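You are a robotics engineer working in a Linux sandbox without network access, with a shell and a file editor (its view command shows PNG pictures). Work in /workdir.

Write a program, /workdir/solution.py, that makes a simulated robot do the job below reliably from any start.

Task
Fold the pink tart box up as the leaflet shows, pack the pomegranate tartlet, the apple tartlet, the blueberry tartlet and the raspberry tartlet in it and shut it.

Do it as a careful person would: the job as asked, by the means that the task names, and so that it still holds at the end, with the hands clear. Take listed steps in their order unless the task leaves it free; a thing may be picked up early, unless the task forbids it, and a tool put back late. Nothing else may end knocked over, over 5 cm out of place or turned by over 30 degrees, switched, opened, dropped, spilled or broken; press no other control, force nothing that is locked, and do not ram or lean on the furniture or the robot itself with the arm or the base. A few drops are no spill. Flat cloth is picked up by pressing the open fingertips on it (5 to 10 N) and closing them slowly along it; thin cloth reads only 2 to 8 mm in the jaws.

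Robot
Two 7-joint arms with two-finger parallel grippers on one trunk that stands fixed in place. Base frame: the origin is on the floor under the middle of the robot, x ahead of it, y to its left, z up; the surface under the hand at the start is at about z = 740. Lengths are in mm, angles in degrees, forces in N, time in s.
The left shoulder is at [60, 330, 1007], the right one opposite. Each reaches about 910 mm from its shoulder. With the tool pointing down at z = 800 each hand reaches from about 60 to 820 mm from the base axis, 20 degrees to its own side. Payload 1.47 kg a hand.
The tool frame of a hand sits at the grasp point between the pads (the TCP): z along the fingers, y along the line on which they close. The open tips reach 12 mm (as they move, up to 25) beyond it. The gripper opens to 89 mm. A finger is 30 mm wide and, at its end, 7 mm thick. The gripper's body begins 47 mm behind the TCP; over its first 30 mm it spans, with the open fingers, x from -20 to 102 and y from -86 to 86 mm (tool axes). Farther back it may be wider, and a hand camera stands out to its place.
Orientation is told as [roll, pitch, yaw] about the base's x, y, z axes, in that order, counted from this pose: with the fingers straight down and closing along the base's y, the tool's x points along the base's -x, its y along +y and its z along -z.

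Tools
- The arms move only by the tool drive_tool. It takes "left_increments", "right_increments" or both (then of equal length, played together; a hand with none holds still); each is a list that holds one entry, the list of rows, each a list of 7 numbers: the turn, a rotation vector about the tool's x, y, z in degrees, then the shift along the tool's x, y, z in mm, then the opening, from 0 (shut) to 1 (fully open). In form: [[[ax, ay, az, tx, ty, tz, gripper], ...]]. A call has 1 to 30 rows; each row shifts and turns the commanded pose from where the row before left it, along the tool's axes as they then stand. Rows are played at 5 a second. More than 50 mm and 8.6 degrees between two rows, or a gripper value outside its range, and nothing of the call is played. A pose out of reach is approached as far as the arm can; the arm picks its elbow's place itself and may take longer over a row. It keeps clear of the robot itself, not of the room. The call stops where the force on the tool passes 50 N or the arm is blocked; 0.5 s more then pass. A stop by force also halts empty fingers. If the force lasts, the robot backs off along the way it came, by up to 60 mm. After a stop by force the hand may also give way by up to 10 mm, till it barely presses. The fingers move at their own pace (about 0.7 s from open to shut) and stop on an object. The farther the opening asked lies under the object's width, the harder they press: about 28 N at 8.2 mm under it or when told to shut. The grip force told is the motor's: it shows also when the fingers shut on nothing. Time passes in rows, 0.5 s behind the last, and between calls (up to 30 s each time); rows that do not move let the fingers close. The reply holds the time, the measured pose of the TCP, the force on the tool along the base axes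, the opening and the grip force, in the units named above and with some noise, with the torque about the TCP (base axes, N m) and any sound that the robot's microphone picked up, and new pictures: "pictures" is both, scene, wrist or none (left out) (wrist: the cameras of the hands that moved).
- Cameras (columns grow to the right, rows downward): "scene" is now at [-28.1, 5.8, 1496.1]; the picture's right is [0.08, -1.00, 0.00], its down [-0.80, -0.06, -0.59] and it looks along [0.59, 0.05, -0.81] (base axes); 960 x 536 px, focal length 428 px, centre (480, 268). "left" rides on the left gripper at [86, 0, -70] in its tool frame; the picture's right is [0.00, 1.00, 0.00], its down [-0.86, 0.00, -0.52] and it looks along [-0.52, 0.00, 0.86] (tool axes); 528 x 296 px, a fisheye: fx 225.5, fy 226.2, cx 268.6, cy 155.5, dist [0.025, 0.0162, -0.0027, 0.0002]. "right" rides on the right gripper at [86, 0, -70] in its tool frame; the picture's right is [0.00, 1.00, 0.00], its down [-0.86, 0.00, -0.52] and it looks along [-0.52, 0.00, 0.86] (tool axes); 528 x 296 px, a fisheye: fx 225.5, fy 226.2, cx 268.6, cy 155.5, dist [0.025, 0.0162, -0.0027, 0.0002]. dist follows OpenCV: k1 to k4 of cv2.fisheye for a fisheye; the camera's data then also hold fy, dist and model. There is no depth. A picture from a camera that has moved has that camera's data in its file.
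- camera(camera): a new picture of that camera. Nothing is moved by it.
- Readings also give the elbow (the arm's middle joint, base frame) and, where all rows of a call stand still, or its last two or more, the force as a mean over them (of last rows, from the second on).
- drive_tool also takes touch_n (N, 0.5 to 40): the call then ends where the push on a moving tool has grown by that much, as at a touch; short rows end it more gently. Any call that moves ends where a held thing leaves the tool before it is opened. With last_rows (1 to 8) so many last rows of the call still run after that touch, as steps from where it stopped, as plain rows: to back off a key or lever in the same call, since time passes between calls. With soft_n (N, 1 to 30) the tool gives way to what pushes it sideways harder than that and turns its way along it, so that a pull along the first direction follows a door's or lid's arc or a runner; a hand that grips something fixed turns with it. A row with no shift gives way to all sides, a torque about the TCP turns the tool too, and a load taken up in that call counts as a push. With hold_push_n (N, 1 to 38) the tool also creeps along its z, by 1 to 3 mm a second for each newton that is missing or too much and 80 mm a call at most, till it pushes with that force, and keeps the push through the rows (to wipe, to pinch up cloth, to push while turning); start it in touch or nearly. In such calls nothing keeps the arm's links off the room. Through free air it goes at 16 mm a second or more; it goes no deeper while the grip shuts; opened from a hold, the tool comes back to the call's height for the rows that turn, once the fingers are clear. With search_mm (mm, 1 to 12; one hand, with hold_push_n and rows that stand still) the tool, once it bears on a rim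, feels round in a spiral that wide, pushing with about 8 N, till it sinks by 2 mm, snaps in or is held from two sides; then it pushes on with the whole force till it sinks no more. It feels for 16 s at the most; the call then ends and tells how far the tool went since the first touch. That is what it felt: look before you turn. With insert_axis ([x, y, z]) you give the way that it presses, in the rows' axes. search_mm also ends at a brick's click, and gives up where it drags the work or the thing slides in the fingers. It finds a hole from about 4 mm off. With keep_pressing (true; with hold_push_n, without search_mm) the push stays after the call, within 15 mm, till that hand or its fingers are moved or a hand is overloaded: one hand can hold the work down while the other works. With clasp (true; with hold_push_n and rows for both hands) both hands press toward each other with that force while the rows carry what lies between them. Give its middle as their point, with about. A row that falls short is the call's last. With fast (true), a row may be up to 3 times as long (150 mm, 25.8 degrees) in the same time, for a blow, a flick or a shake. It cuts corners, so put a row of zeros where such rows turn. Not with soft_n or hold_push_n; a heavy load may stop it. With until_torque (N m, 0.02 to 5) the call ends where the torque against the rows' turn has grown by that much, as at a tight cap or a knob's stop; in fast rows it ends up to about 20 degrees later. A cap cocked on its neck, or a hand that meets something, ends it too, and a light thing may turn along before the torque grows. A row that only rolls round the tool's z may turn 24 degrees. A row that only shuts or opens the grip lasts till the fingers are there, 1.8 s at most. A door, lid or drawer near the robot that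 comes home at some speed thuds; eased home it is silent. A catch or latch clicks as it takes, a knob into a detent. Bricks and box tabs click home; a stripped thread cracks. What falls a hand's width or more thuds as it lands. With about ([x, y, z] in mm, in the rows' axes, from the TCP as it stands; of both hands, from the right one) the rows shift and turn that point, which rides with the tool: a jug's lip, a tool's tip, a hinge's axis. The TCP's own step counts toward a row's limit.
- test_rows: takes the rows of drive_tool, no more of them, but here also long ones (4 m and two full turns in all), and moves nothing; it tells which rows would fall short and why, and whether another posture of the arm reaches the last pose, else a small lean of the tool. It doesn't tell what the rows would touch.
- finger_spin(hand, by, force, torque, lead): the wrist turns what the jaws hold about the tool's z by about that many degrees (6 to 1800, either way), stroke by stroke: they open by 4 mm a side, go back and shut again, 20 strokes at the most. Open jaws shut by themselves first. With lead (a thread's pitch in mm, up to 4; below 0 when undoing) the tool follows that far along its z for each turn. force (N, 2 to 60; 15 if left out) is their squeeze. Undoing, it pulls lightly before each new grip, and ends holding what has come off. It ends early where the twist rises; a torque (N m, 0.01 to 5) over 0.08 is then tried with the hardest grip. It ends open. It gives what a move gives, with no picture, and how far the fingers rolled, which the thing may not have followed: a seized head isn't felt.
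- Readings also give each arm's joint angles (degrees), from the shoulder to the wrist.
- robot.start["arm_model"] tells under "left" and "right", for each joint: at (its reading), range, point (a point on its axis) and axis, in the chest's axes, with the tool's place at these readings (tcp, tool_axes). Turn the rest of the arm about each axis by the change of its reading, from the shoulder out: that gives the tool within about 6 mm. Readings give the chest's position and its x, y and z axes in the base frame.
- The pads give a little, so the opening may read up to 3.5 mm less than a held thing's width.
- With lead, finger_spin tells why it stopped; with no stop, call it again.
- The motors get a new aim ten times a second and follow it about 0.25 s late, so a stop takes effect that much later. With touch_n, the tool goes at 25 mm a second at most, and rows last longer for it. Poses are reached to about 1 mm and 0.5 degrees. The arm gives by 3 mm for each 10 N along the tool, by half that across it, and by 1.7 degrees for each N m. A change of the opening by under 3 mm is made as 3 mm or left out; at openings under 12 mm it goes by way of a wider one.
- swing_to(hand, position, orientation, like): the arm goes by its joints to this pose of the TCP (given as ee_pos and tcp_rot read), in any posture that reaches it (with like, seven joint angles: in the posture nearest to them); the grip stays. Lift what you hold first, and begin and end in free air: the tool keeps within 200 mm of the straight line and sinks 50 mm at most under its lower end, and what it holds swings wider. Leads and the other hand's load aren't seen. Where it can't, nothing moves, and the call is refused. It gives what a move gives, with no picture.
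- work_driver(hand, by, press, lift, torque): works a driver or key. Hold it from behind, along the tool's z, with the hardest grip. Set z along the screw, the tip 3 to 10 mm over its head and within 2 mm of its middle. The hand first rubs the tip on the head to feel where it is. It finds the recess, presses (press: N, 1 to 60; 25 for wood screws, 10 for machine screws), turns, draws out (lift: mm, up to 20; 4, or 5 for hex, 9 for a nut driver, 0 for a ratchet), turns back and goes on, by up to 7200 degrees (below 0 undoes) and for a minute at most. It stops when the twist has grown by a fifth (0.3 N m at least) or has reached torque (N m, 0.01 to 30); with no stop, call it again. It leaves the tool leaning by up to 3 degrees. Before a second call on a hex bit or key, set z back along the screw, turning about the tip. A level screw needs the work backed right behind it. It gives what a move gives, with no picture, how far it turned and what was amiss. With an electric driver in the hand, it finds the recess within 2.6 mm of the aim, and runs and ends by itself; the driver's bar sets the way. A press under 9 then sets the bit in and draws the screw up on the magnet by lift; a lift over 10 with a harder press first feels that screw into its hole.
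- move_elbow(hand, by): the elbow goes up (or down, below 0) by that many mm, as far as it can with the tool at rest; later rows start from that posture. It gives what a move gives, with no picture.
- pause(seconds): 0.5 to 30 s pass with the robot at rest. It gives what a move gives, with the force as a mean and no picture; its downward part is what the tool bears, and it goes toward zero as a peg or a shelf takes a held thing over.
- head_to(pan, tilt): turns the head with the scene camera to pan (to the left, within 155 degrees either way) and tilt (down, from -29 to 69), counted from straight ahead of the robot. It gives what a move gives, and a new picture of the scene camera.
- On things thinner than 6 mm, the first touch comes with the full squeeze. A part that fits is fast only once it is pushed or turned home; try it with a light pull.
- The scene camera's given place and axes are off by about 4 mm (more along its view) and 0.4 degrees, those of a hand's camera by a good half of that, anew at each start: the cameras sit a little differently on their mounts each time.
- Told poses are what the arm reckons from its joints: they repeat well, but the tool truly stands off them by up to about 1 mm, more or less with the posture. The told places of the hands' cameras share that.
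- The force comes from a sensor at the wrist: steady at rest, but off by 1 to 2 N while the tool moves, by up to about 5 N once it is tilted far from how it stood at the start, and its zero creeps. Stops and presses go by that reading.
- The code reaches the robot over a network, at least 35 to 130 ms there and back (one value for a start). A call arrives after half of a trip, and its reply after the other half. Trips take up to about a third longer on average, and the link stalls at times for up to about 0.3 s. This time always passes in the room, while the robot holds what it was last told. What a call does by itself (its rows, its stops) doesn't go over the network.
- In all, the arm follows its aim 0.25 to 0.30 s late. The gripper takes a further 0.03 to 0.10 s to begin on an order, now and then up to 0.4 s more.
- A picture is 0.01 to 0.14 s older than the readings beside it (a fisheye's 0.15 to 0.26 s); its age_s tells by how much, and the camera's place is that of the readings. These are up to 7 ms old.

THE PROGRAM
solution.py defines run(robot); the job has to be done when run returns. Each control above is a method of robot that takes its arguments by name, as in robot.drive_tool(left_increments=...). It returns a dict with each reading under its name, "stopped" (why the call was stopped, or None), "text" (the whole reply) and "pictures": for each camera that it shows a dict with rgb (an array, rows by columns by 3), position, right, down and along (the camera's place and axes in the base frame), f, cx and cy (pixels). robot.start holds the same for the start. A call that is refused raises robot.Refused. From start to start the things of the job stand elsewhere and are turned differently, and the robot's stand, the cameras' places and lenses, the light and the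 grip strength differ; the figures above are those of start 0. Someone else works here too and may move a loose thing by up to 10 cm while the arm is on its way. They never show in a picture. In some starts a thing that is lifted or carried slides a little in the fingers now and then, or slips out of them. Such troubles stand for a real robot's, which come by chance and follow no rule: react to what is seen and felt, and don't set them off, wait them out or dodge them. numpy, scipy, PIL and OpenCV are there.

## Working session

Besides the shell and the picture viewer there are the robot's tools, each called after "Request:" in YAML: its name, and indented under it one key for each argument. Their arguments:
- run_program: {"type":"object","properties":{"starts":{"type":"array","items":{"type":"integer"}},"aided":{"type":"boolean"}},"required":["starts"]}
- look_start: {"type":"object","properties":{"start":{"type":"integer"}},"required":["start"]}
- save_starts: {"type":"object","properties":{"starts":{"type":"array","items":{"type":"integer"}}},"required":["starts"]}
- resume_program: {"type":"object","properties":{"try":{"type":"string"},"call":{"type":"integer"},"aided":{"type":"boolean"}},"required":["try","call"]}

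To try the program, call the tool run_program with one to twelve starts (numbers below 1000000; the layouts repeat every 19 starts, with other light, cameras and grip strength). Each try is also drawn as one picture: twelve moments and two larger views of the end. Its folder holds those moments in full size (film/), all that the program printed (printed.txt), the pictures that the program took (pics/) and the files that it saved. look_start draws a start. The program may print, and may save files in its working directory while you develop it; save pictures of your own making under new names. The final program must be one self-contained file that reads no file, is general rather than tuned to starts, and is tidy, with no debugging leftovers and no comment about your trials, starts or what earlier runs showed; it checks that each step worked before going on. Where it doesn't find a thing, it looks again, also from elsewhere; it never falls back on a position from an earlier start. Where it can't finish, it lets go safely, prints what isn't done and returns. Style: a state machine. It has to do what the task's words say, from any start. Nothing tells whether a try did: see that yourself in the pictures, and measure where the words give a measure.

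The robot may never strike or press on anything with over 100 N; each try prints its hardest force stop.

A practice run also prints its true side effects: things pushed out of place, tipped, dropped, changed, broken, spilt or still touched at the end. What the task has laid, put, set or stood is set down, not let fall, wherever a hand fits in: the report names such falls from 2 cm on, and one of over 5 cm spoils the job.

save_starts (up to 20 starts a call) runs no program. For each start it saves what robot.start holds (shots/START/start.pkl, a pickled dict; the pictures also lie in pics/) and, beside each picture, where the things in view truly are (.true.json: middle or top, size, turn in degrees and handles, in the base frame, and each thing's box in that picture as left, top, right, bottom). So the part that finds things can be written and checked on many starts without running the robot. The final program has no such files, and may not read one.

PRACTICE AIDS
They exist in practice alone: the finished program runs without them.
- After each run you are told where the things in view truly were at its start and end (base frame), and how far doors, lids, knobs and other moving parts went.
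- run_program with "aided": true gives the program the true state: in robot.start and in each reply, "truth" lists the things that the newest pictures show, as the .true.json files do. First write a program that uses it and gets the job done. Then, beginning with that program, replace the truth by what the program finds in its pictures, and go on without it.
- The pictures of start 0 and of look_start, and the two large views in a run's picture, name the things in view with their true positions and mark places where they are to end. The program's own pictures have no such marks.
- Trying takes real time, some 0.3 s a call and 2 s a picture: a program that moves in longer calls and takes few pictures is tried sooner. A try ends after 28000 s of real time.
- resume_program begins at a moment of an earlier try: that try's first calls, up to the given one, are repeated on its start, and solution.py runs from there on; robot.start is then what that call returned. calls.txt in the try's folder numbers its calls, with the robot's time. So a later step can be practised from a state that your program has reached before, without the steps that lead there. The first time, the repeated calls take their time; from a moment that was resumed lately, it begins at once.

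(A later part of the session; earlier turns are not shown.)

Request:
run_program:
  starts: [152,153,162,167,168,169,170,158,163,156,154,157]

```text
start 152: the program ran to its end; ended at 655 s after 309 calls; force stops 0; side effects: none; picture: runs/034_start152/film.png
truly, at the start (base frame, mm): pink tart box middle [473.0, -86.0, 741.0], turned -3.0 degrees; pomegranate tartlet middle [685.0, 151.0, 761.0], turned -86.0 degrees; pink tart box inside top [473.0, -84.0, 743.0], turned -3.0 degrees; apple tartlet middle [692.0, 59.0, 761.0], turned -46.0 degrees; blueberry tartlet middle [699.0, -32.0, 761.0], turned -6.0 degrees; raspberry tartlet middle [706.0, -124.0, 761.0], turned 34.0 degrees; pink tart box inner wall middle [463.0, -260.0, 741.0], turned to 0.0 degrees (shut 90.0, open 0.0); pink tart box wall top middle [465.0, -232.0, 741.0], turned to -0.0 degrees (shut 90.0, open 0.0); pink tart box front wall middle [466.0, -203.0, 741.0], turned to -0.0 degrees (shut 90.0, open 0.0); pink tart box right front ear middle [578.0, -209.0, 741.0], turned to -0.0 degrees (shut 90.0, open 0.0); pink tart box left front ear middle [354.0, -197.0, 741.0], turned to -0.0 degrees (shut 90.0, open 0.0); pink tart box lid middle [485.0, 143.0, 741.0], turned to 0.0 degrees (shut 90.0, open 0.0); pink tart box left lid wing middle [383.0, 152.0, 741.0], turned to 0.0 degrees (shut 90.0, open 0.0); pink tart box right side middle [585.0, -92.0, 741.0], turned to 0.0 degrees (shut 90.0, open 0.0); pink tart box back wall middle [479.0, 31.0, 741.0], turned to -0.0 degrees (shut 90.0, open 0.0); pink tart box left back ear middle [367.0, 37.0, 741.0], turned to 0.0 degrees (shut 90.0, open 0.0)
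truly, at the end (base frame, mm): pink tart box middle [438.0, -194.0, 741.0], turned 0.0 degrees; pomegranate tartlet middle [403.0, -161.0, 756.0], turned -116.0 degrees; pink tart box inside top [438.0, -192.0, 743.0], turned 0.0 degrees; apple tartlet middle [405.0, -230.0, 756.0], turned 25.0 degrees; raspberry tartlet middle [474.0, -159.0, 756.0], turned 57.0 degrees; lolly stick middle [570.0, 405.0, 795.0], turned -90.0 degrees; lolly stick middle [570.0, 360.0, 795.0], turned -90.0 degrees; stand post middle [570.0, 450.0, 793.0], turned -90.0 degrees; lolly stick middle [620.0, 405.0, 795.0], turned -90.0 degrees; lolly stick middle [620.0, 360.0, 795.0], turned -90.0 degrees; yellow mould lid middle [488.0, 372.0, 750.0], turned -90.0 degrees; blue mould lid middle [488.0, 450.0, 750.0], turned -90.0 degrees; stand post middle [620.0, 450.0, 793.0], turned -90.0 degrees; red mould lid middle [410.0, 372.0, 750.0], turned -90.0 degrees; green mould lid middle [410.0, 450.0, 750.0], turned -90.0 degrees; pink tart box wall top middle [439.0, -283.0, 793.0], turned to 87.7 degrees (shut 90.0, open 0.0)
truly, parts that move: pink tart box inner wall turns from 90 (shut) to 0 (open) degrees: 0 at the start, 0 to 111.3 on the way, 91.4 at the end; pink tart box wall top turns from 90 (shut) to 0 (open) degrees: -0 at the start, -0 to 98.1 on the way, 87.7 at the end; pink tart box front wall turns from 90 (shut) to 0 (open) degrees: -0 at the start, -0 to 90.5 on the way, 89.4 at the end; pink tart box right front ear turns from 90 (shut) to 0 (open) degrees: -0 at the start, -50.7 to 158.1 on the way, 89.6 at the end; pink tart box left front ear turns from 90 (shut) to 0 (open) degrees: -0 at the start, -68.7 to 127.7 on the way, 89.6 at the end; pink tart box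 lid turns from 90 (shut) to 0 (open) degrees: 0 at the start, -2.8 to 92.7 on the way, 92.7 at the end; pink tart box left lid wing turns from 90 (shut) to 0 (open) degrees: 0 at the start, 0 to 129.4 on the way, 88.6 at the end; pink tart box right side turns from 90 (shut) to 0 (open) degrees: 0 at the start, 0 to 152.5 on the way, 90 at the end

start 153: the program ran to its end; ended at 636 s after 307 calls; force stops 0; side effects: none; picture: runs/034_start153/film.png
truly, at the start (base frame, mm): pink tart box middle [458.0, -23.0, 741.0], turned -7.0 degrees; pomegranate tartlet middle [687.0, 161.0, 761.0], turned -92.0 degrees; pink tart box inside top [458.0, -21.0, 743.0], turned -7.0 degrees; apple tartlet middle [683.0, 69.0, 761.0], turned -52.0 degrees; blueberry tartlet middle [680.0, -23.0, 761.0], turned -12.0 degrees; raspberry tartlet middle [676.0, -115.0, 761.0], turned 28.0 degrees; pink tart box lid middle [485.0, 205.0, 741.0], turned to 0.0 degrees (shut 90.0, open 0.0); pink tart box lid flap middle [497.0, 312.0, 741.0], turned to 0.0 degrees (shut 90.0, open 0.0); pink tart box left lid wing middle [384.0, 220.0, 741.0], turned to 0.0 degrees (shut 90.0, open 0.0); pink tart box right lid wing middle [586.0, 196.0, 741.0], turned to 0.0 degrees (shut 90.0, open 0.0); lolly stick middle [570.0, 410.0, 795.0], turned -90.0 degrees; pink tart box back wall middle [472.0, 94.0, 741.0], turned to -0.0 degrees (shut 90.0, open 0.0); lolly stick middle [620.0, 410.0, 795.0], turned -90.0 degrees; pink tart box left back ear middle [360.0, 106.0, 741.0], turned to 0.0 degrees (shut 90.0, open 0.0); pink tart box right back ear middle [583.0, 80.0, 741.0], turned to 0.0 degrees (shut 90.0, open 0.0); lolly stick middle [570.0,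 455.0, 795.0], turned -90.0 degrees
truly, at the end (base frame, mm): pink tart box middle [442.0, -147.0, 741.0], turned 0.0 degrees; pomegranate tartlet middle [408.0, -111.0, 756.0], turned -124.0 degrees; pink tart box inside top [442.0, -145.0, 743.0], turned 0.0 degrees; apple tartlet middle [410.0, -179.0, 756.0], turned 16.0 degrees; blueberry tartlet middle [479.0, -180.0, 756.0], turned -79.0 degrees; raspberry tartlet middle [478.0, -108.0, 756.0], turned 56.0 degrees; lolly stick middle [570.0, 410.0, 795.0], turned -90.0 degrees; lolly stick middle [570.0, 455.0, 795.0], turned -90.0 degrees; lolly stick middle [620.0, 410.0, 795.0], turned -90.0 degrees; lolly stick middle [620.0, 455.0, 795.0], turned -90.0 degrees; stand post middle [570.0, 500.0, 793.0], turned -90.0 degrees; yellow mould lid middle [488.0, 422.0, 750.0], turned -90.0 degrees; red mould lid middle [410.0, 422.0, 750.0], turned -90.0 degrees; stand post middle [620.0, 500.0, 793.0], turned -90.0 degrees; blue mould lid middle [488.0, 500.0, 750.0], turned -90.0 degrees; green mould lid middle [410.0, 500.0, 750.0], turned -90.0 degrees
truly, parts that move: pink tart box lid turns from 90 (shut) to 0 (open) degrees: 0 at the start, -2.9 to 92 on the way, 92 at the end; pink tart box lid flap turns from 90 (shut) to 0 (open) degrees: 0 at the start, 0 to 101.6 on the way, 87.6 at the end; pink tart box left lid wing turns from 90 (shut) to 0 (open) degrees: 0 at the start, 0 to 134 on the way, 90.6 at the end; pink tart box right lid wing turns from 90 (shut) to 0 (open) degrees: 0 at the start, 0 to 141.5 on the way, 91.1 at the end; pink tart box back wall turns from 90 (shut) to 0 (open) degrees: -0 at the start, -0 to 90.5 on the way, 87.5 at the end; pink tart box left back ear turns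 from 90 (shut) to 0 (open) degrees: 0 at the start, -72.5 to 129.3 on the way, 89.5 at the end; pink tart box right back ear turns from 90 (shut) to 0 (open) degrees: 0 at the start, -47.9 to 159.9 on the way, 89.5 at the end; pink tart box left side turns from 90 (shut) to 0 (open) degrees: 0 at the start, 0 to 159 on the way, 89.9 at the end

start 162: the program ran to its end; ended at 623 s after 306 calls; force stops 0; side effects: none; picture: runs/034_start162/film.png
truly, at the start (base frame, mm): pink tart box middle [529.0, -48.0, 741.0], turned 20.0 degrees; pomegranate tartlet middle [737.0, 210.0, 761.0], turned -86.0 degrees; pink tart box inside top [529.0, -47.0, 743.0], turned 20.0 degrees; apple tartlet middle [744.0, 118.0, 761.0], turned -46.0 degrees; blueberry tartlet middle [750.0, 26.0, 761.0], turned -6.0 degrees; raspberry tartlet middle [756.0, -66.0, 761.0], turned 34.0 degrees; pink tart box lid middle [451.0, 167.0, 741.0], turned to 0.0 degrees (shut 90.0, open 0.0); pink tart box left side middle [424.0, -86.0, 741.0], turned to 0.0 degrees (shut 90.0, open 0.0); pink tart box lid flap middle [415.0, 268.0, 741.0], turned to 0.0 degrees (shut 90.0, open 0.0); pink tart box left lid wing middle [354.0, 136.0, 741.0], turned to 0.0 degrees (shut 90.0, open 0.0); pink tart box right lid wing middle [546.0, 205.0, 741.0], turned to 0.0 degrees (shut 90.0, open 0.0); pink tart box left front ear middle [464.0, -197.0, 741.0], turned to -0.0 degrees (shut 90.0, open 0.0); pink tart box left back ear middle [384.0, 24.0, 741.0], turned to 0.0 degrees (shut 90.0, open 0.0); pink tart box back wall middle [489.0, 62.0, 741.0], turned to -0.0 degrees (shut 90.0, open 0.0); pink tart box right back ear middle [595.0, 100.0, 741.0], turned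 to 0.0 degrees (shut 90.0, open 0.0); pink tart box front wall middle [569.0, -159.0, 741.0], turned to -0.0 degrees (shut 90.0, open 0.0)
truly, at the end (base frame, mm): pink tart box middle [491.0, -93.0, 741.0], turned 0.0 degrees; pomegranate tartlet middle [456.0, -58.0, 756.0], turned -122.0 degrees; pink tart box inside top [491.0, -91.0, 743.0], turned 0.0 degrees; apple tartlet middle [459.0, -127.0, 756.0], turned 12.0 degrees; blueberry tartlet middle [528.0, -129.0, 756.0], turned -26.0 degrees; raspberry tartlet middle [526.0, -57.0, 756.0], turned 58.0 degrees; lolly stick middle [620.0, 460.0, 795.0], turned -90.0 degrees; lolly stick middle [620.0, 505.0, 795.0], turned -90.0 degrees; red mould lid middle [460.0, 472.0, 750.0], turned -90.0 degrees; yellow mould lid middle [538.0, 472.0, 750.0], turned -90.0 degrees; lolly stick middle [670.0, 460.0, 795.0], turned -90.0 degrees; lolly stick middle [670.0, 505.0, 795.0], turned -90.0 degrees; green mould lid middle [460.0, 550.0, 750.0], turned -90.0 degrees; stand post middle [620.0, 550.0, 793.0], turned -90.0 degrees; blue mould lid middle [538.0, 550.0, 750.0], turned -90.0 degrees; drying block middle [645.0, 505.0, 753.0], turned -90.0 degrees
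truly, parts that move: pink tart box lid turns from 90 (shut) to 0 (open) degrees: 0 at the start, -2.8 to 92.2 on the way, 92.2 at the end; pink tart box left side turns from 90 (shut) to 0 (open) degrees: 0 at the start, 0 to 158.2 on the way, 89.4 at the end; pink tart box lid flap turns from 90 (shut) to 0 (open) degrees: 0 at the start, 0 to 101.2 on the way, 87.5 at the end; pink tart box left lid wing turns from 90 (shut) to 0 (open) degrees: 0 at the start, 0 to 138 on the way, 91.1 at the end; pink tart box right lid wing turns from 90 (shut) to 0 (open) degrees: 0 at the start, 0 to 136.5 on the way, 89.1 at the end; pink tart box left front ear turns from 90 (shut) to 0 (open) degrees: -0 at the start, -69.9 to 128.5 on the way, 89.6 at the end; pink tart box left back ear turns from 90 (shut) to 0 (open) degrees: 0 at the start, -69.8 to 126.9 on the way, 89.4 at the end; pink tart box back wall turns from 90 (shut) to 0 (open) degrees: -0 at the start, -0 to 90.5 on the way, 87.5 at the end

start 167: the program ran to its end; ended at 628 s after 309 calls; force stops 0; side effects: none; picture: runs/034_start167/film.png
truly, at the start (base frame, mm): pink tart box middle [397.0, -37.0, 741.0], turned -1.0 degrees; pomegranate tartlet middle [595.0, 287.0, 761.0], turned -93.0 degrees; pink tart box inside top [397.0, -35.0, 743.0], turned -1.0 degrees; apple tartlet middle [591.0, 195.0, 761.0], turned -53.0 degrees; blueberry tartlet middle [587.0, 103.0, 761.0], turned -13.0 degrees; raspberry tartlet middle [582.0, 11.0, 761.0], turned 27.0 degrees; pink tart box right side middle [510.0, -38.0, 741.0], turned to 0.0 degrees (shut 90.0, open 0.0); pink tart box right front ear middle [508.0, -156.0, 741.0], turned to -0.0 degrees (shut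 90.0, open 0.0); pink tart box front wall middle [396.0, -154.0, 741.0], turned to -0.0 degrees (shut 90.0, open 0.0); pink tart box wall top middle [395.0, -183.0, 741.0], turned to -0.0 degrees (shut 90.0, open 0.0); pink tart box inner wall middle [395.0, -212.0, 741.0], turned to -0.0 degrees (shut 90.0, open 0.0); pink tart box left side middle [285.0, -35.0, 741.0], turned to 0.0 degrees (shut 90.0, open 0.0); pink tart box left front ear middle [284.0, -153.0, 741.0], turned to -0.0 degrees (shut 90.0, open 0.0); pink tart box right back ear middle [511.0, 78.0, 741.0], turned to 0.0 degrees (shut 90.0, open 0.0); pink tart box back wall middle [399.0, 80.0, 741.0], turned to -0.0 degrees (shut 90.0, open 0.0); pink tart box lid flap middle [402.0, 300.0, 741.0], turned to 0.0 degrees (shut 90.0, open 0.0)
truly, at the end (base frame, mm): pink tart box middle [397.0, -43.0, 741.0], turned 0.0 degrees; pomegranate tartlet middle [363.0, -8.0, 756.0], turned -133.0 degrees; pink tart box inside top [397.0, -42.0, 743.0], turned 0.0 degrees; apple tartlet middle [362.0, -81.0, 756.0], turned 10.0 degrees; blueberry tartlet middle [433.0, -81.0, 756.0], turned -101.0 degrees; raspberry tartlet middle [432.0, -10.0, 756.0], turned 33.0 degrees; lolly stick middle [470.0, 510.0, 795.0], turned -90.0 degrees; lolly stick middle [520.0, 510.0, 795.0], turned -90.0 degrees; lolly stick middle [470.0, 555.0, 795.0], turned -90.0 degrees; lolly stick middle [520.0, 555.0, 795.0], turned -90.0 degrees; stand post middle [470.0, 600.0, 793.0], turned -90.0 degrees; stand post middle [520.0, 600.0, 793.0], turned -90.0 degrees; yellow mould lid middle [388.0, 522.0, 750.0], turned -90.0 degrees; drying block middle [495.0, 555.0, 753.0], turned -90.0 degrees; red mould lid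 middle [310.0, 522.0, 750.0], turned -90.0 degrees; blue mould lid middle [388.0, 600.0, 750.0], turned -90.0 degrees
truly, parts that move: pink tart box right side turns from 90 (shut) to 0 (open) degrees: 0 at the start, 0 to 150.1 on the way, 89.6 at the end; pink tart box right front ear turns from 90 (shut) to 0 (open) degrees: -0 at the start, -41.9 to 159.3 on the way, 89.6 at the end; pink tart box front wall turns from 90 (shut) to 0 (open) degrees: -0 at the start, -0 to 90.5 on the way, 89.4 at the end; pink tart box wall top turns from 90 (shut) to 0 (open) degrees: -0 at the start, -0 to 98.2 on the way, 85.9 at the end; pink tart box inner wall turns from 90 (shut) to 0 (open) degrees: -0 at the start, -0 to 112.6 on the way, 93.2 at the end; pink tart box left side turns from 90 (shut) to 0 (open) degrees: 0 at the start, 0 to 158.3 on the way, 89.9 at the end; pink tart box left front ear turns from 90 (shut) to 0 (open) degrees: -0 at the start, -70.3 to 125.3 on the way, 89.6 at the end; pink tart box right back ear turns from 90 (shut) to 0 (open) degrees: 0 at the start, -41.8 to 158.8 on the way, 89.4 at the end

start 168: the program ran to its end; ended at 629 s after 312 calls; force stops 0; side effects: none; picture: runs/034_start168/film.png
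truly, at the start (base frame, mm): pink tart box middle [402.0, 68.0, 741.0], turned 19.0 degrees; pomegranate tartlet middle [631.0, 134.0, 761.0], turned -90.0 degrees; pink tart box inside top [401.0, 70.0, 743.0], turned 19.0 degrees; apple tartlet middle [630.0, 42.0, 761.0], turned -50.0 degrees; blueberry tartlet middle [630.0, -50.0, 761.0], turned -10.0 degrees; raspberry tartlet middle [629.0, -142.0, 761.0], turned 30.0 degrees; lolly stick middle [520.0, 460.0, 795.0], turned -90.0 degrees; pink tart box right lid wing middle [421.0, 322.0, 741.0], turned to 0.0 degrees (shut 90.0, open 0.0); pink tart box right back ear middle [469.0, 216.0, 741.0], turned to 0.0 degrees (shut 90.0, open 0.0); lolly stick middle [570.0, 460.0, 795.0], turned -90.0 degrees; lolly stick middle [520.0, 505.0, 795.0], turned -90.0 degrees; pink tart box lid middle [326.0, 285.0, 741.0], turned to -0.0 degrees (shut 90.0, open 0.0); lolly stick middle [570.0, 505.0, 795.0], turned -90.0 degrees; pink tart box back wall middle [363.0, 179.0, 741.0], turned to -0.0 degrees (shut 90.0, open 0.0); yellow mould lid middle [438.0, 472.0, 750.0], turned -90.0 degrees; pink tart box right side middle [508.0, 105.0, 741.0], turned to 0.0 degrees (shut 90.0, open 0.0)
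truly, at the end (base frame, mm): pink tart box middle [424.0, -95.0, 741.0], turned 0.0 degrees; pomegranate tartlet middle [389.0, -59.0, 756.0], turned -116.0 degrees; pink tart box inside top [424.0, -93.0, 743.0], turned 0.0 degrees; apple tartlet middle [389.0, -129.0, 756.0], turned -40.0 degrees; blueberry tartlet middle [458.0, -130.0, 756.0], turned -79.0 degrees; raspberry tartlet middle [459.0, -57.0, 756.0], turned 55.0 degrees; lolly stick middle [520.0, 460.0, 795.0], turned -90.0 degrees; lolly stick middle [520.0, 505.0, 795.0], turned -90.0 degrees; lolly stick middle [570.0, 460.0, 795.0], turned -90.0 degrees; lolly stick middle [570.0, 505.0, 795.0], turned -90.0 degrees; stand post middle [520.0, 550.0, 793.0], turned -90.0 degrees; yellow mould lid middle [438.0, 472.0, 750.0], turned -90.0 degrees; stand post middle [570.0, 550.0, 793.0], turned -90.0 degrees; drying block middle [545.0, 505.0, 753.0], turned -90.0 degrees; red mould lid middle [360.0, 472.0, 750.0], turned -90.0 degrees; blue mould lid middle [438.0, 550.0, 750.0], turned -90.0 degrees
truly, parts that move: pink tart box right lid wing turns from 90 (shut) to 0 (open) degrees: 0 at the start, 0 to 139.8 on the way, 90.6 at the end; pink tart box right back ear turns from 90 (shut) to 0 (open) degrees: 0 at the start, -51.8 to 157.8 on the way, 89.5 at the end; pink tart box lid turns from 90 (shut) to 0 (open) degrees: -0 at the start, -3 to 92.1 on the way, 92.1 at the end; pink tart box back wall turns from 90 (shut) to 0 (open) degrees: -0 at the start, -0 to 90.5 on the way, 87.5 at the end; pink tart box right side turns from 90 (shut) to 0 (open) degrees: 0 at the start, 0 to 152.8 on the way, 89.9 at the end; pink tart box left side turns from 90 (shut) to 0 (open) degrees: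 0 at the start, 0 to 158.2 on the way, 90 at the end; pink tart box front wall turns from 90 (shut) to 0 (open) degrees: -0 at the start, -0 to 90.5 on the way, 89.4 at the end; pink tart box left back ear turns from 90 (shut) to 0 (open) degrees: 0 at the start, -69.9 to 130.2 on the way, 89.5 at the end

start 169: the program ran to its end; ended at 620 s after 308 calls; force stops 0; side effects: none; picture: runs/034_start169/film.png
truly, at the start (base frame, mm): pink tart box middle [345.0, -110.0, 741.0], turned 7.0 degrees; pomegranate tartlet middle [600.0, 51.0, 761.0], turned -89.0 degrees; pink tart box inside top [345.0, -108.0, 743.0], turned 7.0 degrees; apple tartlet middle [602.0, -41.0, 761.0], turned -49.0 degrees; blueberry tartlet middle [604.0, -133.0, 761.0], turned -9.0 degrees; raspberry tartlet middle [606.0, -225.0, 761.0], turned 31.0 degrees; pink tart box right front ear middle [471.0, -212.0, 741.0], turned to -0.0 degrees (shut 90.0, open 0.0); pink tart box right lid wing middle [417.0, 134.0, 741.0], turned to 0.0 degrees (shut 90.0, open 0.0); pink tart box lid middle [317.0, 118.0, 741.0], turned to 0.0 degrees (shut 90.0, open 0.0); pink tart box inner wall middle [367.0, -283.0, 741.0], turned to -0.0 degrees (shut 90.0, open 0.0); pink tart box right back ear middle [442.0, 20.0, 741.0], turned to 0.0 degrees (shut 90.0, open 0.0); pink tart box back wall middle [331.0, 7.0, 741.0], turned to -0.0 degrees (shut 90.0, open 0.0); pink tart box wall top middle [364.0, -255.0, 741.0], turned to -0.0 degrees (shut 90.0, open 0.0); pink tart box lid flap middle [303.0, 224.0, 741.0], turned to 0.0 degrees (shut 90.0, open 0.0); pink tart box front wall middle [360.0, -226.0, 741.0], turned to -0.0 degrees (shut 90.0, open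 0.0); pink tart box left lid wing middle [215.0, 108.0, 741.0], turned to 0.0 degrees (shut 90.0, open 0.0)
truly, at the end (base frame, mm): pink tart box middle [399.0, -194.0, 741.0], turned 0.0 degrees; pomegranate tartlet middle [365.0, -158.0, 756.0], turned -169.0 degrees; pink tart box inside top [399.0, -192.0, 743.0], turned 0.0 degrees; apple tartlet middle [363.0, -228.0, 756.0], turned -34.0 degrees; blueberry tartlet middle [435.0, -228.0, 756.0], turned -78.0 degrees; raspberry tartlet middle [434.0, -157.0, 756.0], turned 65.0 degrees; lolly stick middle [470.0, 405.0, 795.0], turned -90.0 degrees; lolly stick middle [470.0, 360.0, 795.0], turned -90.0 degrees; lolly stick middle [520.0, 405.0, 795.0], turned -90.0 degrees; lolly stick middle [520.0, 360.0, 795.0], turned -90.0 degrees; stand post middle [470.0, 450.0, 793.0], turned -90.0 degrees; stand post middle [520.0, 450.0, 793.0], turned -90.0 degrees; drying block middle [495.0, 405.0, 753.0], turned -90.0 degrees; yellow mould lid middle [388.0, 372.0, 750.0], turned -90.0 degrees; blue mould lid middle [388.0, 450.0, 750.0], turned -90.0 degrees; pink tart box wall top middle [398.0, -282.0, 793.0], turned to 87.5 degrees (shut 90.0, open 0.0)
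truly, parts that move: pink tart box right front ear turns from 90 (shut) to 0 (open) degrees: -0 at the start, -46.4 to 159.2 on the way, 89.6 at the end; pink tart box right lid wing turns from 90 (shut) to 0 (open) degrees: 0 at the start, 0 to 143.3 on the way, 92.5 at the end; pink tart box lid turns from 90 (shut) to 0 (open) degrees: 0 at the start, -2.8 to 92.2 on the way, 92.2 at the end; pink tart box inner wall turns from 90 (shut) to 0 (open) degrees: -0 at the start, -0 to 110.9 on the way, 91.7 at the end; pink tart box right back ear turns from 90 (shut) to 0 (open) degrees: 0 at the start, -46.3 to 157.5 on the way, 89.5 at the end; pink tart box back wall turns from 90 (shut) to 0 (open) degrees: -0 at the start, -0 to 90.5 on the way, 87.5 at the end; pink tart box wall top turns from 90 (shut) to 0 (open) degrees: -0 at the start, -0 to 98.1 on the way, 87.5 at the end; pink tart box lid flap turns from 90 (shut) to 0 (open) degrees: 0 at the start, 0 to 99 on the way, 87.5 at the end

start 170: the program ran to its end; ended at 651 s after 310 calls; force stops 0; side effects: none; picture: runs/034_start170/film.png
truly, at the start (base frame, mm): pink tart box middle [391.0, -182.0, 741.0], turned 17.0 degrees; pomegranate tartlet middle [597.0, 235.0, 761.0], turned -89.0 degrees; pink tart box inside top [390.0, -180.0, 743.0], turned 17.0 degrees; apple tartlet middle [597.0, 143.0, 761.0], turned -49.0 degrees; blueberry tartlet middle [598.0, 51.0, 761.0], turned -9.0 degrees; raspberry tartlet middle [599.0, -41.0, 761.0], turned 31.0 degrees; lolly stick middle [470.0, 310.0, 795.0], turned -90.0 degrees; lolly stick middle [520.0, 310.0, 795.0], turned -90.0 degrees; lolly stick middle [470.0, 355.0, 795.0], turned -90.0 degrees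; lolly stick middle [520.0, 355.0, 795.0], turned -90.0 degrees; pink tart box front wall middle [424.0, -294.0, 741.0], turned to -0.0 degrees (shut 90.0, open 0.0); pink tart box right side middle [498.0, -150.0, 741.0], turned to 0.0 degrees (shut 90.0, open 0.0); pink tart box right front ear middle [532.0, -263.0, 741.0], turned to -0.0 degrees (shut 90.0, open 0.0); pink tart box wall top middle [433.0, -322.0, 741.0], turned to -0.0 degrees (shut 90.0, open 0.0); pink tart box inner wall middle [441.0, -349.0, 741.0], turned to 0.0 degrees (shut 90.0, open 0.0); stand post middle [470.0, 400.0, 793.0], turned -90.0 degrees
truly, at the end (base frame, mm): pink tart box middle [394.0, -244.0, 741.0], turned 0.0 degrees; pomegranate tartlet middle [359.0, -211.0, 756.0], turned -124.0 degrees; pink tart box inside top [394.0, -243.0, 743.0], turned 0.0 degrees; apple tartlet middle [357.0, -280.0, 756.0], turned -44.0 degrees; blueberry tartlet middle [427.0, -280.0, 756.0], turned -90.0 degrees; raspberry tartlet middle [428.0, -210.0, 756.0], turned 45.0 degrees; lolly stick middle [470.0, 355.0, 795.0], turned -90.0 degrees; lolly stick middle [520.0, 355.0, 795.0], turned -90.0 degrees; lolly stick middle [470.0, 310.0, 795.0], turned -90.0 degrees; stand post middle [470.0, 400.0, 793.0], turned -90.0 degrees; lolly stick middle [520.0, 310.0, 795.0], turned -90.0 degrees; stand post middle [520.0, 400.0, 793.0], turned -90.0 degrees; pink tart box wall top middle [394.0, -333.0, 793.0], turned to 86.1 degrees (shut 90.0, open 0.0); drying block middle [495.0, 355.0, 753.0], turned -90.0 degrees; blue mould lid middle [388.0, 400.0, 750.0], turned -90.0 degrees; pink tart box front wall middle [394.0, -336.0, 767.0], turned to 89.4 degrees (shut 90.0, open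 0.0)
truly, parts that move: pink tart box front wall turns from 90 (shut) to 0 (open) degrees: -0 at the start, -0 to 90.5 on the way, 89.4 at the end; pink tart box right side turns from 90 (shut) to 0 (open) degrees: 0 at the start, 0 to 148.6 on the way, 89.3 at the end; pink tart box right front ear turns from 90 (shut) to 0 (open) degrees: -0 at the start, -35.9 to 160.2 on the way, 89.6 at the end; pink tart box wall top turns from 90 (shut) to 0 (open) degrees: -0 at the start, -0 to 98.2 on the way, 86.1 at the end; pink tart box inner wall turns from 90 (shut) to 0 (open) degrees: 0 at the start, 0 to 109.3 on the way, 93.1 at the end; pink tart box back wall turns from 90 (shut) to 0 (open) degrees: -0 at the start, -0 to 90.5 on the way, 87.5 at the end; pink tart box right back ear turns from 90 (shut) to 0 (open) degrees: 0 at the start, -35.8 to 158.7 on the way, 89.4 at the end; pink tart box left side turns from 90 (shut) to 0 (open) degrees: 0 at the start, 0 to 159.4 on the way, 89.9 at the end

start 158: the program ran to its end; ended at 634 s after 310 calls; force stops 0; side effects: none; picture: runs/034_start158/film.png
truly, at the start (base frame, mm): pink tart box middle [427.0, -1.0, 741.0], turned 17.0 degrees; pomegranate tartlet middle [642.0, 79.0, 761.0], turned -88.0 degrees; pink tart box inside top [426.0, 0.0, 743.0], turned 17.0 degrees; apple tartlet middle [644.0, -13.0, 761.0], turned -48.0 degrees; blueberry tartlet middle [647.0, -105.0, 761.0], turned -8.0 degrees; raspberry tartlet middle [650.0, -197.0, 761.0], turned 32.0 degrees; pink tart box back wall middle [392.0, 111.0, 741.0], turned to -0.0 degrees (shut 90.0, open 0.0); pink tart box right back ear middle [499.0, 143.0, 741.0], turned to 0.0 degrees (shut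 90.0, open 0.0); pink tart box right side middle [534.0, 32.0, 741.0], turned to 0.0 degrees (shut 90.0, open 0.0); pink tart box right lid wing middle [455.0, 251.0, 741.0], turned to 0.0 degrees (shut 90.0, open 0.0); pink tart box lid middle [359.0, 218.0, 741.0], turned to 0.0 degrees (shut 90.0, open 0.0); pink tart box left front ear middle [355.0, -147.0, 741.0], turned to -0.0 degrees (shut 90.0, open 0.0); pink tart box front wall middle [461.0, -113.0, 741.0], turned to -0.0 degrees (shut 90.0, open 0.0); pink tart box left back ear middle [285.0, 77.0, 741.0], turned to 0.0 degrees (shut 90.0, open 0.0); pink tart box wall top middle [470.0, -141.0, 741.0], turned to -0.0 degrees (shut 90.0, open 0.0); pink tart box inner wall middle [478.0, -168.0, 741.0], turned to 0.0 degrees (shut 90.0, open 0.0)
truly, at the end (base frame, mm): pink tart box middle [432.0, -144.0, 741.0], turned 0.0 degrees; pomegranate tartlet middle [397.0, -107.0, 756.0], turned -169.0 degrees; pink tart box inside top [432.0, -143.0, 743.0], turned 0.0 degrees; apple tartlet middle [394.0, -179.0, 756.0], turned -34.0 degrees; blueberry tartlet middle [466.0, -180.0, 756.0], turned -76.0 degrees; raspberry tartlet middle [465.0, -109.0, 756.0], turned 60.0 degrees; lolly stick middle [520.0, 410.0, 795.0], turned -90.0 degrees; lolly stick middle [520.0, 455.0, 795.0], turned -90.0 degrees; lolly stick middle [570.0, 410.0, 795.0], turned -90.0 degrees; lolly stick middle [570.0, 455.0, 795.0], turned -90.0 degrees; stand post middle [520.0, 500.0, 793.0], turned -90.0 degrees; stand post middle [570.0, 500.0, 793.0], turned -90.0 degrees; yellow mould lid middle [438.0, 422.0, 750.0], turned -90.0 degrees; drying block middle [545.0, 455.0, 753.0], turned -90.0 degrees; blue mould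 lid middle [438.0, 500.0, 750.0], turned -90.0 degrees; red mould lid middle [360.0, 422.0, 750.0], turned -90.0 degrees
truly, parts that move: pink tart box back wall turns from 90 (shut) to 0 (open) degrees: -0 at the start, -0 to 90.5 on the way, 87.5 at the end; pink tart box right back ear turns from 90 (shut) to 0 (open) degrees: 0 at the start, -46.5 to 157.7 on the way, 89.5 at the end; pink tart box right side turns from 90 (shut) to 0 (open) degrees: 0 at the start, 0 to 151.4 on the way, 89.9 at the end; pink tart box right lid wing turns from 90 (shut) to 0 (open) degrees: 0 at the start, 0 to 143.4 on the way, 92.7 at the end; pink tart box lid turns from 90 (shut) to 0 (open) degrees: 0 at the start, -2.2 to 92.2 on the way, 92.2 at the end; pink tart box left front ear turns from 90 (shut) to 0 (open) degrees: -0 at the start, -71.9 to 126.7 on the way, 89.6 at the end; pink tart box front wall turns from 90 (shut) to 0 (open) degrees: -0 at the start, -0 to 90.5 on the way, 89.4 at the end; pink tart box left back ear turns from 90 (shut) to 0 (open) degrees: 0 at the start, -71.9 to 126.2 on the way, 89.4 at the end

start 163: the program ran to its end; ended at 160 s after 113 calls; force stops 0; side effects: none; picture: runs/034_start163/film.png
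truly, at the start (base frame, mm): pink tart box middle [453.0, -51.0, 741.0], turned 30.0 degrees; pomegranate tartlet middle [679.0, 264.0, 761.0], turned -87.0 degrees; pink tart box inside top [453.0, -50.0, 743.0], turned 30.0 degrees; apple tartlet middle [683.0, 172.0, 761.0], turned -47.0 degrees; blueberry tartlet middle [687.0, 80.0, 761.0], turned -7.0 degrees; raspberry tartlet middle [692.0, -12.0, 761.0], turned 33.0 degrees; pink tart box right lid wing middle [426.0, 201.0, 741.0], turned to 0.0 degrees (shut 90.0, open 0.0); pink tart box right back ear middle [493.0, 106.0, 741.0], turned to 0.0 degrees (shut 90.0, open 0.0); pink tart box lid middle [339.0, 148.0, 741.0], turned to -0.0 degrees (shut 90.0, open 0.0); pink tart box left front ear middle [415.0, -209.0, 741.0], turned to -0.0 degrees (shut 90.0, open 0.0); pink tart box back wall middle [395.0, 50.0, 741.0], turned to -0.0 degrees (shut 90.0, open 0.0); pink tart box front wall middle [512.0, -153.0, 741.0], turned to -0.0 degrees (shut 90.0, open 0.0); pink tart box wall top middle [526.0, -178.0, 741.0], turned to -0.0 degrees (shut 90.0, open 0.0); pink tart box left side middle [356.0, -107.0, 741.0], turned to 0.0 degrees (shut 90.0, open 0.0); lolly stick middle [570.0, 460.0, 795.0], turned -90.0 degrees; pink tart box lid flap middle [286.0, 241.0, 741.0], turned to 0.0 degrees (shut 90.0, open 0.0)
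truly, at the end (base frame, mm): pink tart box middle [445.0, -141.0, 742.0], turned 3.0 degrees; pomegranate tartlet middle [679.0, 264.0, 761.0], turned -87.0 degrees; pink tart box inside top [445.0, -139.0, 743.0], turned 3.0 degrees; apple tartlet middle [683.0, 172.0, 761.0], turned -47.0 degrees; blueberry tartlet middle [687.0, 80.0, 761.0], turned -7.0 degrees; raspberry tartlet middle [692.0, -12.0, 761.0], turned 33.0 degrees; lolly stick middle [570.0, 460.0, 795.0], turned -90.0 degrees; lolly stick middle [570.0, 505.0, 795.0], turned -90.0 degrees; lolly stick middle [620.0, 460.0, 795.0], turned -90.0 degrees; lolly stick middle [620.0, 505.0, 795.0], turned -90.0 degrees; yellow mould lid middle [488.0, 472.0, 750.0], turned -90.0 degrees; red mould lid middle [410.0, 472.0, 750.0], turned -90.0 degrees; stand post middle [570.0, 550.0, 793.0], turned -90.0 degrees; blue mould lid middle [488.0, 550.0, 750.0], turned -90.0 degrees; stand post middle [620.0, 550.0, 793.0], turned -90.0 degrees; drying block middle [595.0, 505.0, 753.0], turned -90.0 degrees
truly, parts that move: pink tart box right lid wing turns from 90 (shut) to 0 (open) degrees: 0 at the start, 0 to 0 on the way, 0 at the end; pink tart box right back ear turns from 90 (shut) to 0 (open) degrees: 0 at the start, 0 to 0 on the way, 0 at the end; pink tart box lid turns from 90 (shut) to 0 (open) degrees: -0 at the start, -0 to -0 on the way, -0 at the end; pink tart box left front ear turns from 90 (shut) to 0 (open) degrees: -0 at the start, -0 to -0 on the way, 0 at the end; pink tart box back wall turns from 90 (shut) to 0 (open) degrees: -0 at the start, -0 to -0 on the way, 0 at the end; pink tart box front wall turns from 90 (shut) to 0 (open) degrees: -0 at the start, -0 to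 -0 on the way, 0 at the end; pink tart box wall top turns from 90 (shut) to 0 (open) degrees: -0 at the start, -0 to -0 on the way, -0 at the end; pink tart box left side turns from 90 (shut) to 0 (open) degrees: 0 at the start, 0 to 0 on the way, 0 at the end

start 156: the program ran to its end; ended at 633 s after 310 calls; force stops 0; side effects: none; picture: runs/034_start156/film.png
truly, at the start (base frame, mm): pink tart box middle [450.0, 39.0, 741.0], turned 2.0 degrees; pomegranate tartlet middle [692.0, 3.0, 761.0], turned 91.0 degrees; pink tart box inside top [450.0, 41.0, 743.0], turned 2.0 degrees; apple tartlet middle [691.0, 95.0, 761.0], turned 131.0 degrees; blueberry tartlet middle [689.0, 187.0, 761.0], turned 171.0 degrees; raspberry tartlet middle [688.0, 279.0, 761.0], turned -149.0 degrees; pink tart box lid middle [442.0, 268.0, 741.0], turned to 0.0 degrees (shut 90.0, open 0.0); pink tart box right lid wing middle [543.0, 275.0, 741.0], turned to 0.0 degrees (shut 90.0, open 0.0); pink tart box wall top middle [456.0, -107.0, 741.0], turned to -0.0 degrees (shut 90.0, open 0.0); pink tart box front wall middle [455.0, -78.0, 741.0], turned to -0.0 degrees (shut 90.0, open 0.0); pink tart box inner wall middle [457.0, -135.0, 741.0], turned to 0.0 degrees (shut 90.0, open 0.0); lolly stick middle [570.0, 460.0, 795.0], turned -90.0 degrees; pink tart box lid flap middle [438.0, 375.0, 741.0], turned to 0.0 degrees (shut 90.0, open 0.0); pink tart box back wall middle [446.0, 156.0, 741.0], turned to -0.0 degrees (shut 90.0, open 0.0); pink tart box left lid wing middle [340.0, 268.0, 741.0], turned to 0.0 degrees (shut 90.0, open 0.0); pink tart box right back ear middle [558.0, 160.0, 741.0], turned to 0.0 degrees (shut 90.0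, open 0.0)
truly, at the end (base frame, mm): pink tart box middle [440.0, -97.0, 741.0], turned 0.0 degrees; pomegranate tartlet middle [404.0, -60.0, 756.0], turned 15.0 degrees; pink tart box inside top [440.0, -95.0, 743.0], turned 0.0 degrees; apple tartlet middle [407.0, -132.0, 756.0], turned -166.0 degrees; blueberry tartlet middle [477.0, -134.0, 756.0], turned 142.0 degrees; raspberry tartlet middle [477.0, -61.0, 756.0], turned -101.0 degrees; lolly stick middle [570.0, 460.0, 795.0], turned -90.0 degrees; lolly stick middle [570.0, 505.0, 795.0], turned -90.0 degrees; lolly stick middle [620.0, 460.0, 795.0], turned -90.0 degrees; lolly stick middle [620.0, 505.0, 795.0], turned -90.0 degrees; yellow mould lid middle [488.0, 472.0, 750.0], turned -90.0 degrees; red mould lid middle [410.0, 472.0, 750.0], turned -90.0 degrees; stand post middle [570.0, 550.0, 793.0], turned -90.0 degrees; blue mould lid middle [488.0, 550.0, 750.0], turned -90.0 degrees; stand post middle [620.0, 550.0, 793.0], turned -90.0 degrees; drying block middle [595.0, 505.0, 753.0], turned -90.0 degrees
truly, parts that move: pink tart box lid turns from 90 (shut) to 0 (open) degrees: 0 at the start, -3 to 92.4 on the way, 92.4 at the end; pink tart box right lid wing turns from 90 (shut) to 0 (open) degrees: 0 at the start, 0 to 137.8 on the way, 89.5 at the end; pink tart box wall top turns from 90 (shut) to 0 (open) degrees: -0 at the start, -0 to 98 on the way, 87.2 at the end; pink tart box front wall turns from 90 (shut) to 0 (open) degrees: -0 at the start, -0 to 90.5 on the way, 89.4 at the end; pink tart box inner wall turns from 90 (shut) to 0 (open) degrees: 0 at the start, 0 to 111.1 on the way, 92 at the end; pink tart box lid flap turns from 90 (shut) to 0 (open) degrees: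 0 at the start, 0 to 99.2 on the way, 87.3 at the end; pink tart box back wall turns from 90 (shut) to 0 (open) degrees: -0 at the start, -0 to 90.5 on the way, 87.5 at the end; pink tart box left lid wing turns from 90 (shut) to 0 (open) degrees: 0 at the start, 0 to 134.9 on the way, 90.6 at the end

start 154: the program ran to its end; ended at 622 s after 308 calls; force stops 0; side effects: none; picture: runs/034_start154/film.png
truly, at the start (base frame, mm): pink tart box middle [455.0, -11.0, 741.0], turned 14.0 degrees; pomegranate tartlet middle [688.0, 68.0, 761.0], turned -93.0 degrees; pink tart box inside top [455.0, -9.0, 743.0], turned 14.0 degrees; apple tartlet middle [683.0, -24.0, 761.0], turned -53.0 degrees; blueberry tartlet middle [678.0, -115.0, 761.0], turned -13.0 degrees; raspberry tartlet middle [673.0, -207.0, 761.0], turned 27.0 degrees; pink tart box inner wall middle [499.0, -180.0, 741.0], turned to -0.0 degrees (shut 90.0, open 0.0); pink tart box wall top middle [492.0, -153.0, 741.0], turned to -0.0 degrees (shut 90.0, open 0.0); pink tart box front wall middle [484.0, -125.0, 741.0], turned to -0.0 degrees (shut 90.0, open 0.0); pink tart box left front ear middle [376.0, -153.0, 741.0], turned to -0.0 degrees (shut 90.0, open 0.0); pink tart box lid middle [398.0, 211.0, 741.0], turned to 0.0 degrees (shut 90.0, open 0.0); pink tart box back wall middle [426.0, 103.0, 741.0], turned to -0.0 degrees (shut 90.0, open 0.0); pink tart box right lid wing middle [496.0, 240.0, 741.0], turned to 0.0 degrees (shut 90.0, open 0.0); pink tart box right front ear middle [593.0, -97.0, 741.0], turned to -0.0 degrees (shut 90.0, open 0.0); pink tart box right back ear middle [535.0, 130.0, 741.0], turned to 0.0 degrees (shut 90.0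, open 0.0); pink tart box left lid wing middle [298.0, 189.0, 741.0], turned to 0.0 degrees (shut 90.0, open 0.0)
truly, at the end (base frame, mm): pink tart box middle [441.0, -147.0, 741.0], turned 1.0 degrees; pomegranate tartlet middle [406.0, -114.0, 756.0], turned -113.0 degrees; pink tart box inside top [441.0, -146.0, 743.0], turned 1.0 degrees; apple tartlet middle [407.0, -182.0, 756.0], turned -33.0 degrees; blueberry tartlet middle [479.0, -183.0, 756.0], turned -78.0 degrees; raspberry tartlet middle [476.0, -113.0, 756.0], turned 60.0 degrees; lolly stick middle [570.0, 410.0, 795.0], turned -90.0 degrees; lolly stick middle [570.0, 455.0, 795.0], turned -90.0 degrees; lolly stick middle [620.0, 410.0, 795.0], turned -90.0 degrees; lolly stick middle [620.0, 455.0, 795.0], turned -90.0 degrees; stand post middle [570.0, 500.0, 793.0], turned -90.0 degrees; yellow mould lid middle [488.0, 422.0, 750.0], turned -90.0 degrees; red mould lid middle [410.0, 422.0, 750.0], turned -90.0 degrees; blue mould lid middle [488.0, 500.0, 750.0], turned -90.0 degrees; stand post middle [620.0, 500.0, 793.0], turned -90.0 degrees; green mould lid middle [410.0, 500.0, 750.0], turned -90.0 degrees
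truly, parts that move: pink tart box inner wall turns from 90 (shut) to 0 (open) degrees: -0 at the start, -0 to 108.6 on the way, 92.2 at the end; pink tart box wall top turns from 90 (shut) to 0 (open) degrees: -0 at the start, -0 to 98.2 on the way, 87 at the end; pink tart box front wall turns from 90 (shut) to 0 (open) degrees: -0 at the start, -0 to 90.5 on the way, 89.4 at the end; pink tart box left front ear turns from 90 (shut) to 0 (open) degrees: -0 at the start, -69.9 to 126.1 on the way, 89.6 at the end; pink tart box lid turns from 90 (shut) to 0 (open) degrees: 0 at the start, -2.8 to 92.2 on the way, 92.2 at the end; pink tart box back wall turns from 90 (shut) to 0 (open) degrees: -0 at the start, -0 to 90.5 on the way, 87.5 at the end; pink tart box right lid wing turns from 90 (shut) to 0 (open) degrees: 0 at the start, 0 to 142.2 on the way, 92.1 at the end; pink tart box right front ear turns from 90 (shut) to 0 (open) degrees: -0 at the start, -54.1 to 155.9 on the way, 89.6 at the end

start 157: the program ran to its end; ended at 628 s after 313 calls; force stops 0; side effects: none; picture: runs/034_start157/film.png
truly, at the start (base frame, mm): pink tart box middle [338.0, 87.0, 741.0], turned 3.0 degrees; pomegranate tartlet middle [570.0, 182.0, 761.0], turned -90.0 degrees; pink tart box inside top [338.0, 89.0, 743.0], turned 3.0 degrees; apple tartlet middle [570.0, 90.0, 761.0], turned -50.0 degrees; blueberry tartlet middle [569.0, -2.0, 761.0], turned -10.0 degrees; raspberry tartlet middle [568.0, -94.0, 761.0], turned 30.0 degrees; pink tart box inner wall middle [346.0, -87.0, 741.0], turned to 0.0 degrees (shut 90.0, open 0.0); pink tart box lid middle [327.0, 316.0, 741.0], turned to 0.0 degrees (shut 90.0, open 0.0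); pink tart box back wall middle [333.0, 205.0, 741.0], turned to -0.0 degrees (shut 90.0, open 0.0); pink tart box right front ear middle [455.0, -25.0, 741.0], turned to -0.0 degrees (shut 90.0, open 0.0); pink tart box right lid wing middle [429.0, 324.0, 741.0], turned to 0.0 degrees (shut 90.0, open 0.0); pink tart box right back ear middle [444.0, 209.0, 741.0], turned to 0.0 degrees (shut 90.0, open 0.0); pink tart box wall top middle [345.0, -59.0, 741.0], turned to -0.0 degrees (shut 90.0, open 0.0); pink tart box front wall middle [343.0, -30.0, 741.0], turned to -0.0 degrees (shut 90.0, open 0.0); pink tart box left lid wing middle [225.0, 315.0, 741.0], turned to 0.0 degrees (shut 90.0, open 0.0); lolly stick middle [470.0, 510.0, 795.0], turned -90.0 degrees
truly, at the end (base frame, mm): pink tart box middle [373.0, -45.0, 741.0], turned 0.0 degrees; pomegranate tartlet middle [337.0, -8.0, 756.0], turned 180.0 degrees; pink tart box inside top [373.0, -43.0, 743.0], turned 0.0 degrees; apple tartlet middle [338.0, -79.0, 756.0], turned -46.0 degrees; blueberry tartlet middle [407.0, -79.0, 756.0], turned -90.0 degrees; raspberry tartlet middle [408.0, -8.0, 756.0], turned 51.0 degrees; lolly stick middle [470.0, 510.0, 795.0], turned -90.0 degrees; lolly stick middle [520.0, 510.0, 795.0], turned -90.0 degrees; lolly stick middle [470.0, 555.0, 795.0], turned -90.0 degrees; lolly stick middle [520.0, 555.0, 795.0], turned -90.0 degrees; stand post middle [470.0, 600.0, 793.0], turned -90.0 degrees; stand post middle [520.0, 600.0, 793.0], turned -90.0 degrees; yellow mould lid middle [388.0, 522.0, 750.0], turned -90.0 degrees; drying block middle [495.0, 555.0, 753.0], turned -90.0 degrees; red mould lid middle [310.0, 522.0, 750.0], turned -90.0 degrees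; blue mould lid middle [388.0, 600.0, 750.0], turned -90.0 degrees
truly, parts that move: pink tart box inner wall turns from 90 (shut) to 0 (open) degrees: 0 at the start, 0 to 111.2 on the way, 92.4 at the end; pink tart box lid turns from 90 (shut) to 0 (open) degrees: 0 at the start, -2.9 to 92 on the way, 92 at the end; pink tart box back wall turns from 90 (shut) to 0 (open) degrees: -0 at the start, -0 to 90.5 on the way, 87.5 at the end; pink tart box right front ear turns from 90 (shut) to 0 (open) degrees: -0 at the start, -42.9 to 158.3 on the way, 89.6 at the end; pink tart box right lid wing turns from 90 (shut) to 0 (open) degrees: 0 at the start, 0 to 141.8 on the way, 91.6 at the end; pink tart box right back ear turns from 90 (shut) to 0 (open) degrees: 0 at the start, -42.9 to 157.5 on the way, 89.4 at the end; pink tart box wall top turns from 90 (shut) to 0 (open) degrees: -0 at the start, -0 to 98.3 on the way, 86.7 at the end; pink tart box front wall turns from 90 (shut) to 0 (open) degrees: -0 at the start, -0 to 90.5 on the way, 89.4 at the end
```

```bash
cd /workdir; cat dev/t.sh; dev/t.sh 034 2>&1 | cut -c1-260 | head -80; echo; cut -c1-220 runs/034_start163/log.txt | grep -v '^  #' | head -80
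```

```text
#!/bin/bash
# troubles only
cd /workdir; for d in runs/$1*; do echo "--- $d"; grep -v '^  #' $d/log.txt | grep -vE '^==|^   (box|tartlets|corner|mount)|^END|^The box is' | cut -c1-150 | uniq -c | head -${2:-6}
grep '^  #' $d/log.txt | grep 'j\[' | grep -vE 'swing|as was asked|click, click$|move_ .*by[0-9]*$|left the tool' | cut -c1-230 | head -${2:-6}; done
--- runs/034_start152
--- runs/034_start153
--- runs/034_start154
--- runs/034_start156
--- runs/034_start157
--- runs/034_start158
--- runs/034_start162
--- runs/034_start163
      1 Not done: stopped at "place blank"; packed: nothing.
--- runs/034_start167
--- runs/034_start168
--- runs/034_start169
--- runs/034_start170

== survey t0 #0
   corner [ 298.4 -237.1]
== calibrate t8 #3
   box [455.5 -48.9] 30.1 m1
   mount [1.72, 1.78, -1.83, -0.12, 0.22, 0.02]
   corner [ 306.4 -251.1]
== calibrate t18 #9
   box [454.6 -50.8] 30.2 m1
   mount [2.6, 0.82, -1.01, 0.0, -0.16, -0.01]
   corner [ 306.4 -251.1]
== calibrate t33 #17
== find_row t33 #17
   tartlets p[679.4 262.    8. ] a[683.9 170.8   8. ] r[692.8 -13.1   8. ] b[688.4  79.6   8. ] missing []
== place_blank t37 #20
   box [454.6 -52.6] 30.2 m1
== place_blank t51 #29
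   box [ 453.7 -128.3] 9.6 m1
== place_blank t62 #38
   box [ 449.9 -138.4] 5.4 m1
== place_blank t74 #47
   box [ 448.2 -140.3] 4.6 m1
== place_blank t86 #56
   box [ 448.2 -140.7] 4.3 m1
== place_blank t97 #65
   box [ 447.6 -141.1] 4.1 m1
== place_blank t109 #74
   box [ 447.7 -141. ] 3.9 m1
== place_blank t120 #83
   box [ 446.5 -142.3] 3.5 m1
== place_blank t132 #92
   box [ 447.1 -142.2] 3.5 m1
== place_blank t143 #101
   box [ 446.7 -142.1] 3.4 m1
== finish t156 #111
Not done: stopped at "place blank"; packed: nothing.
END {}
```

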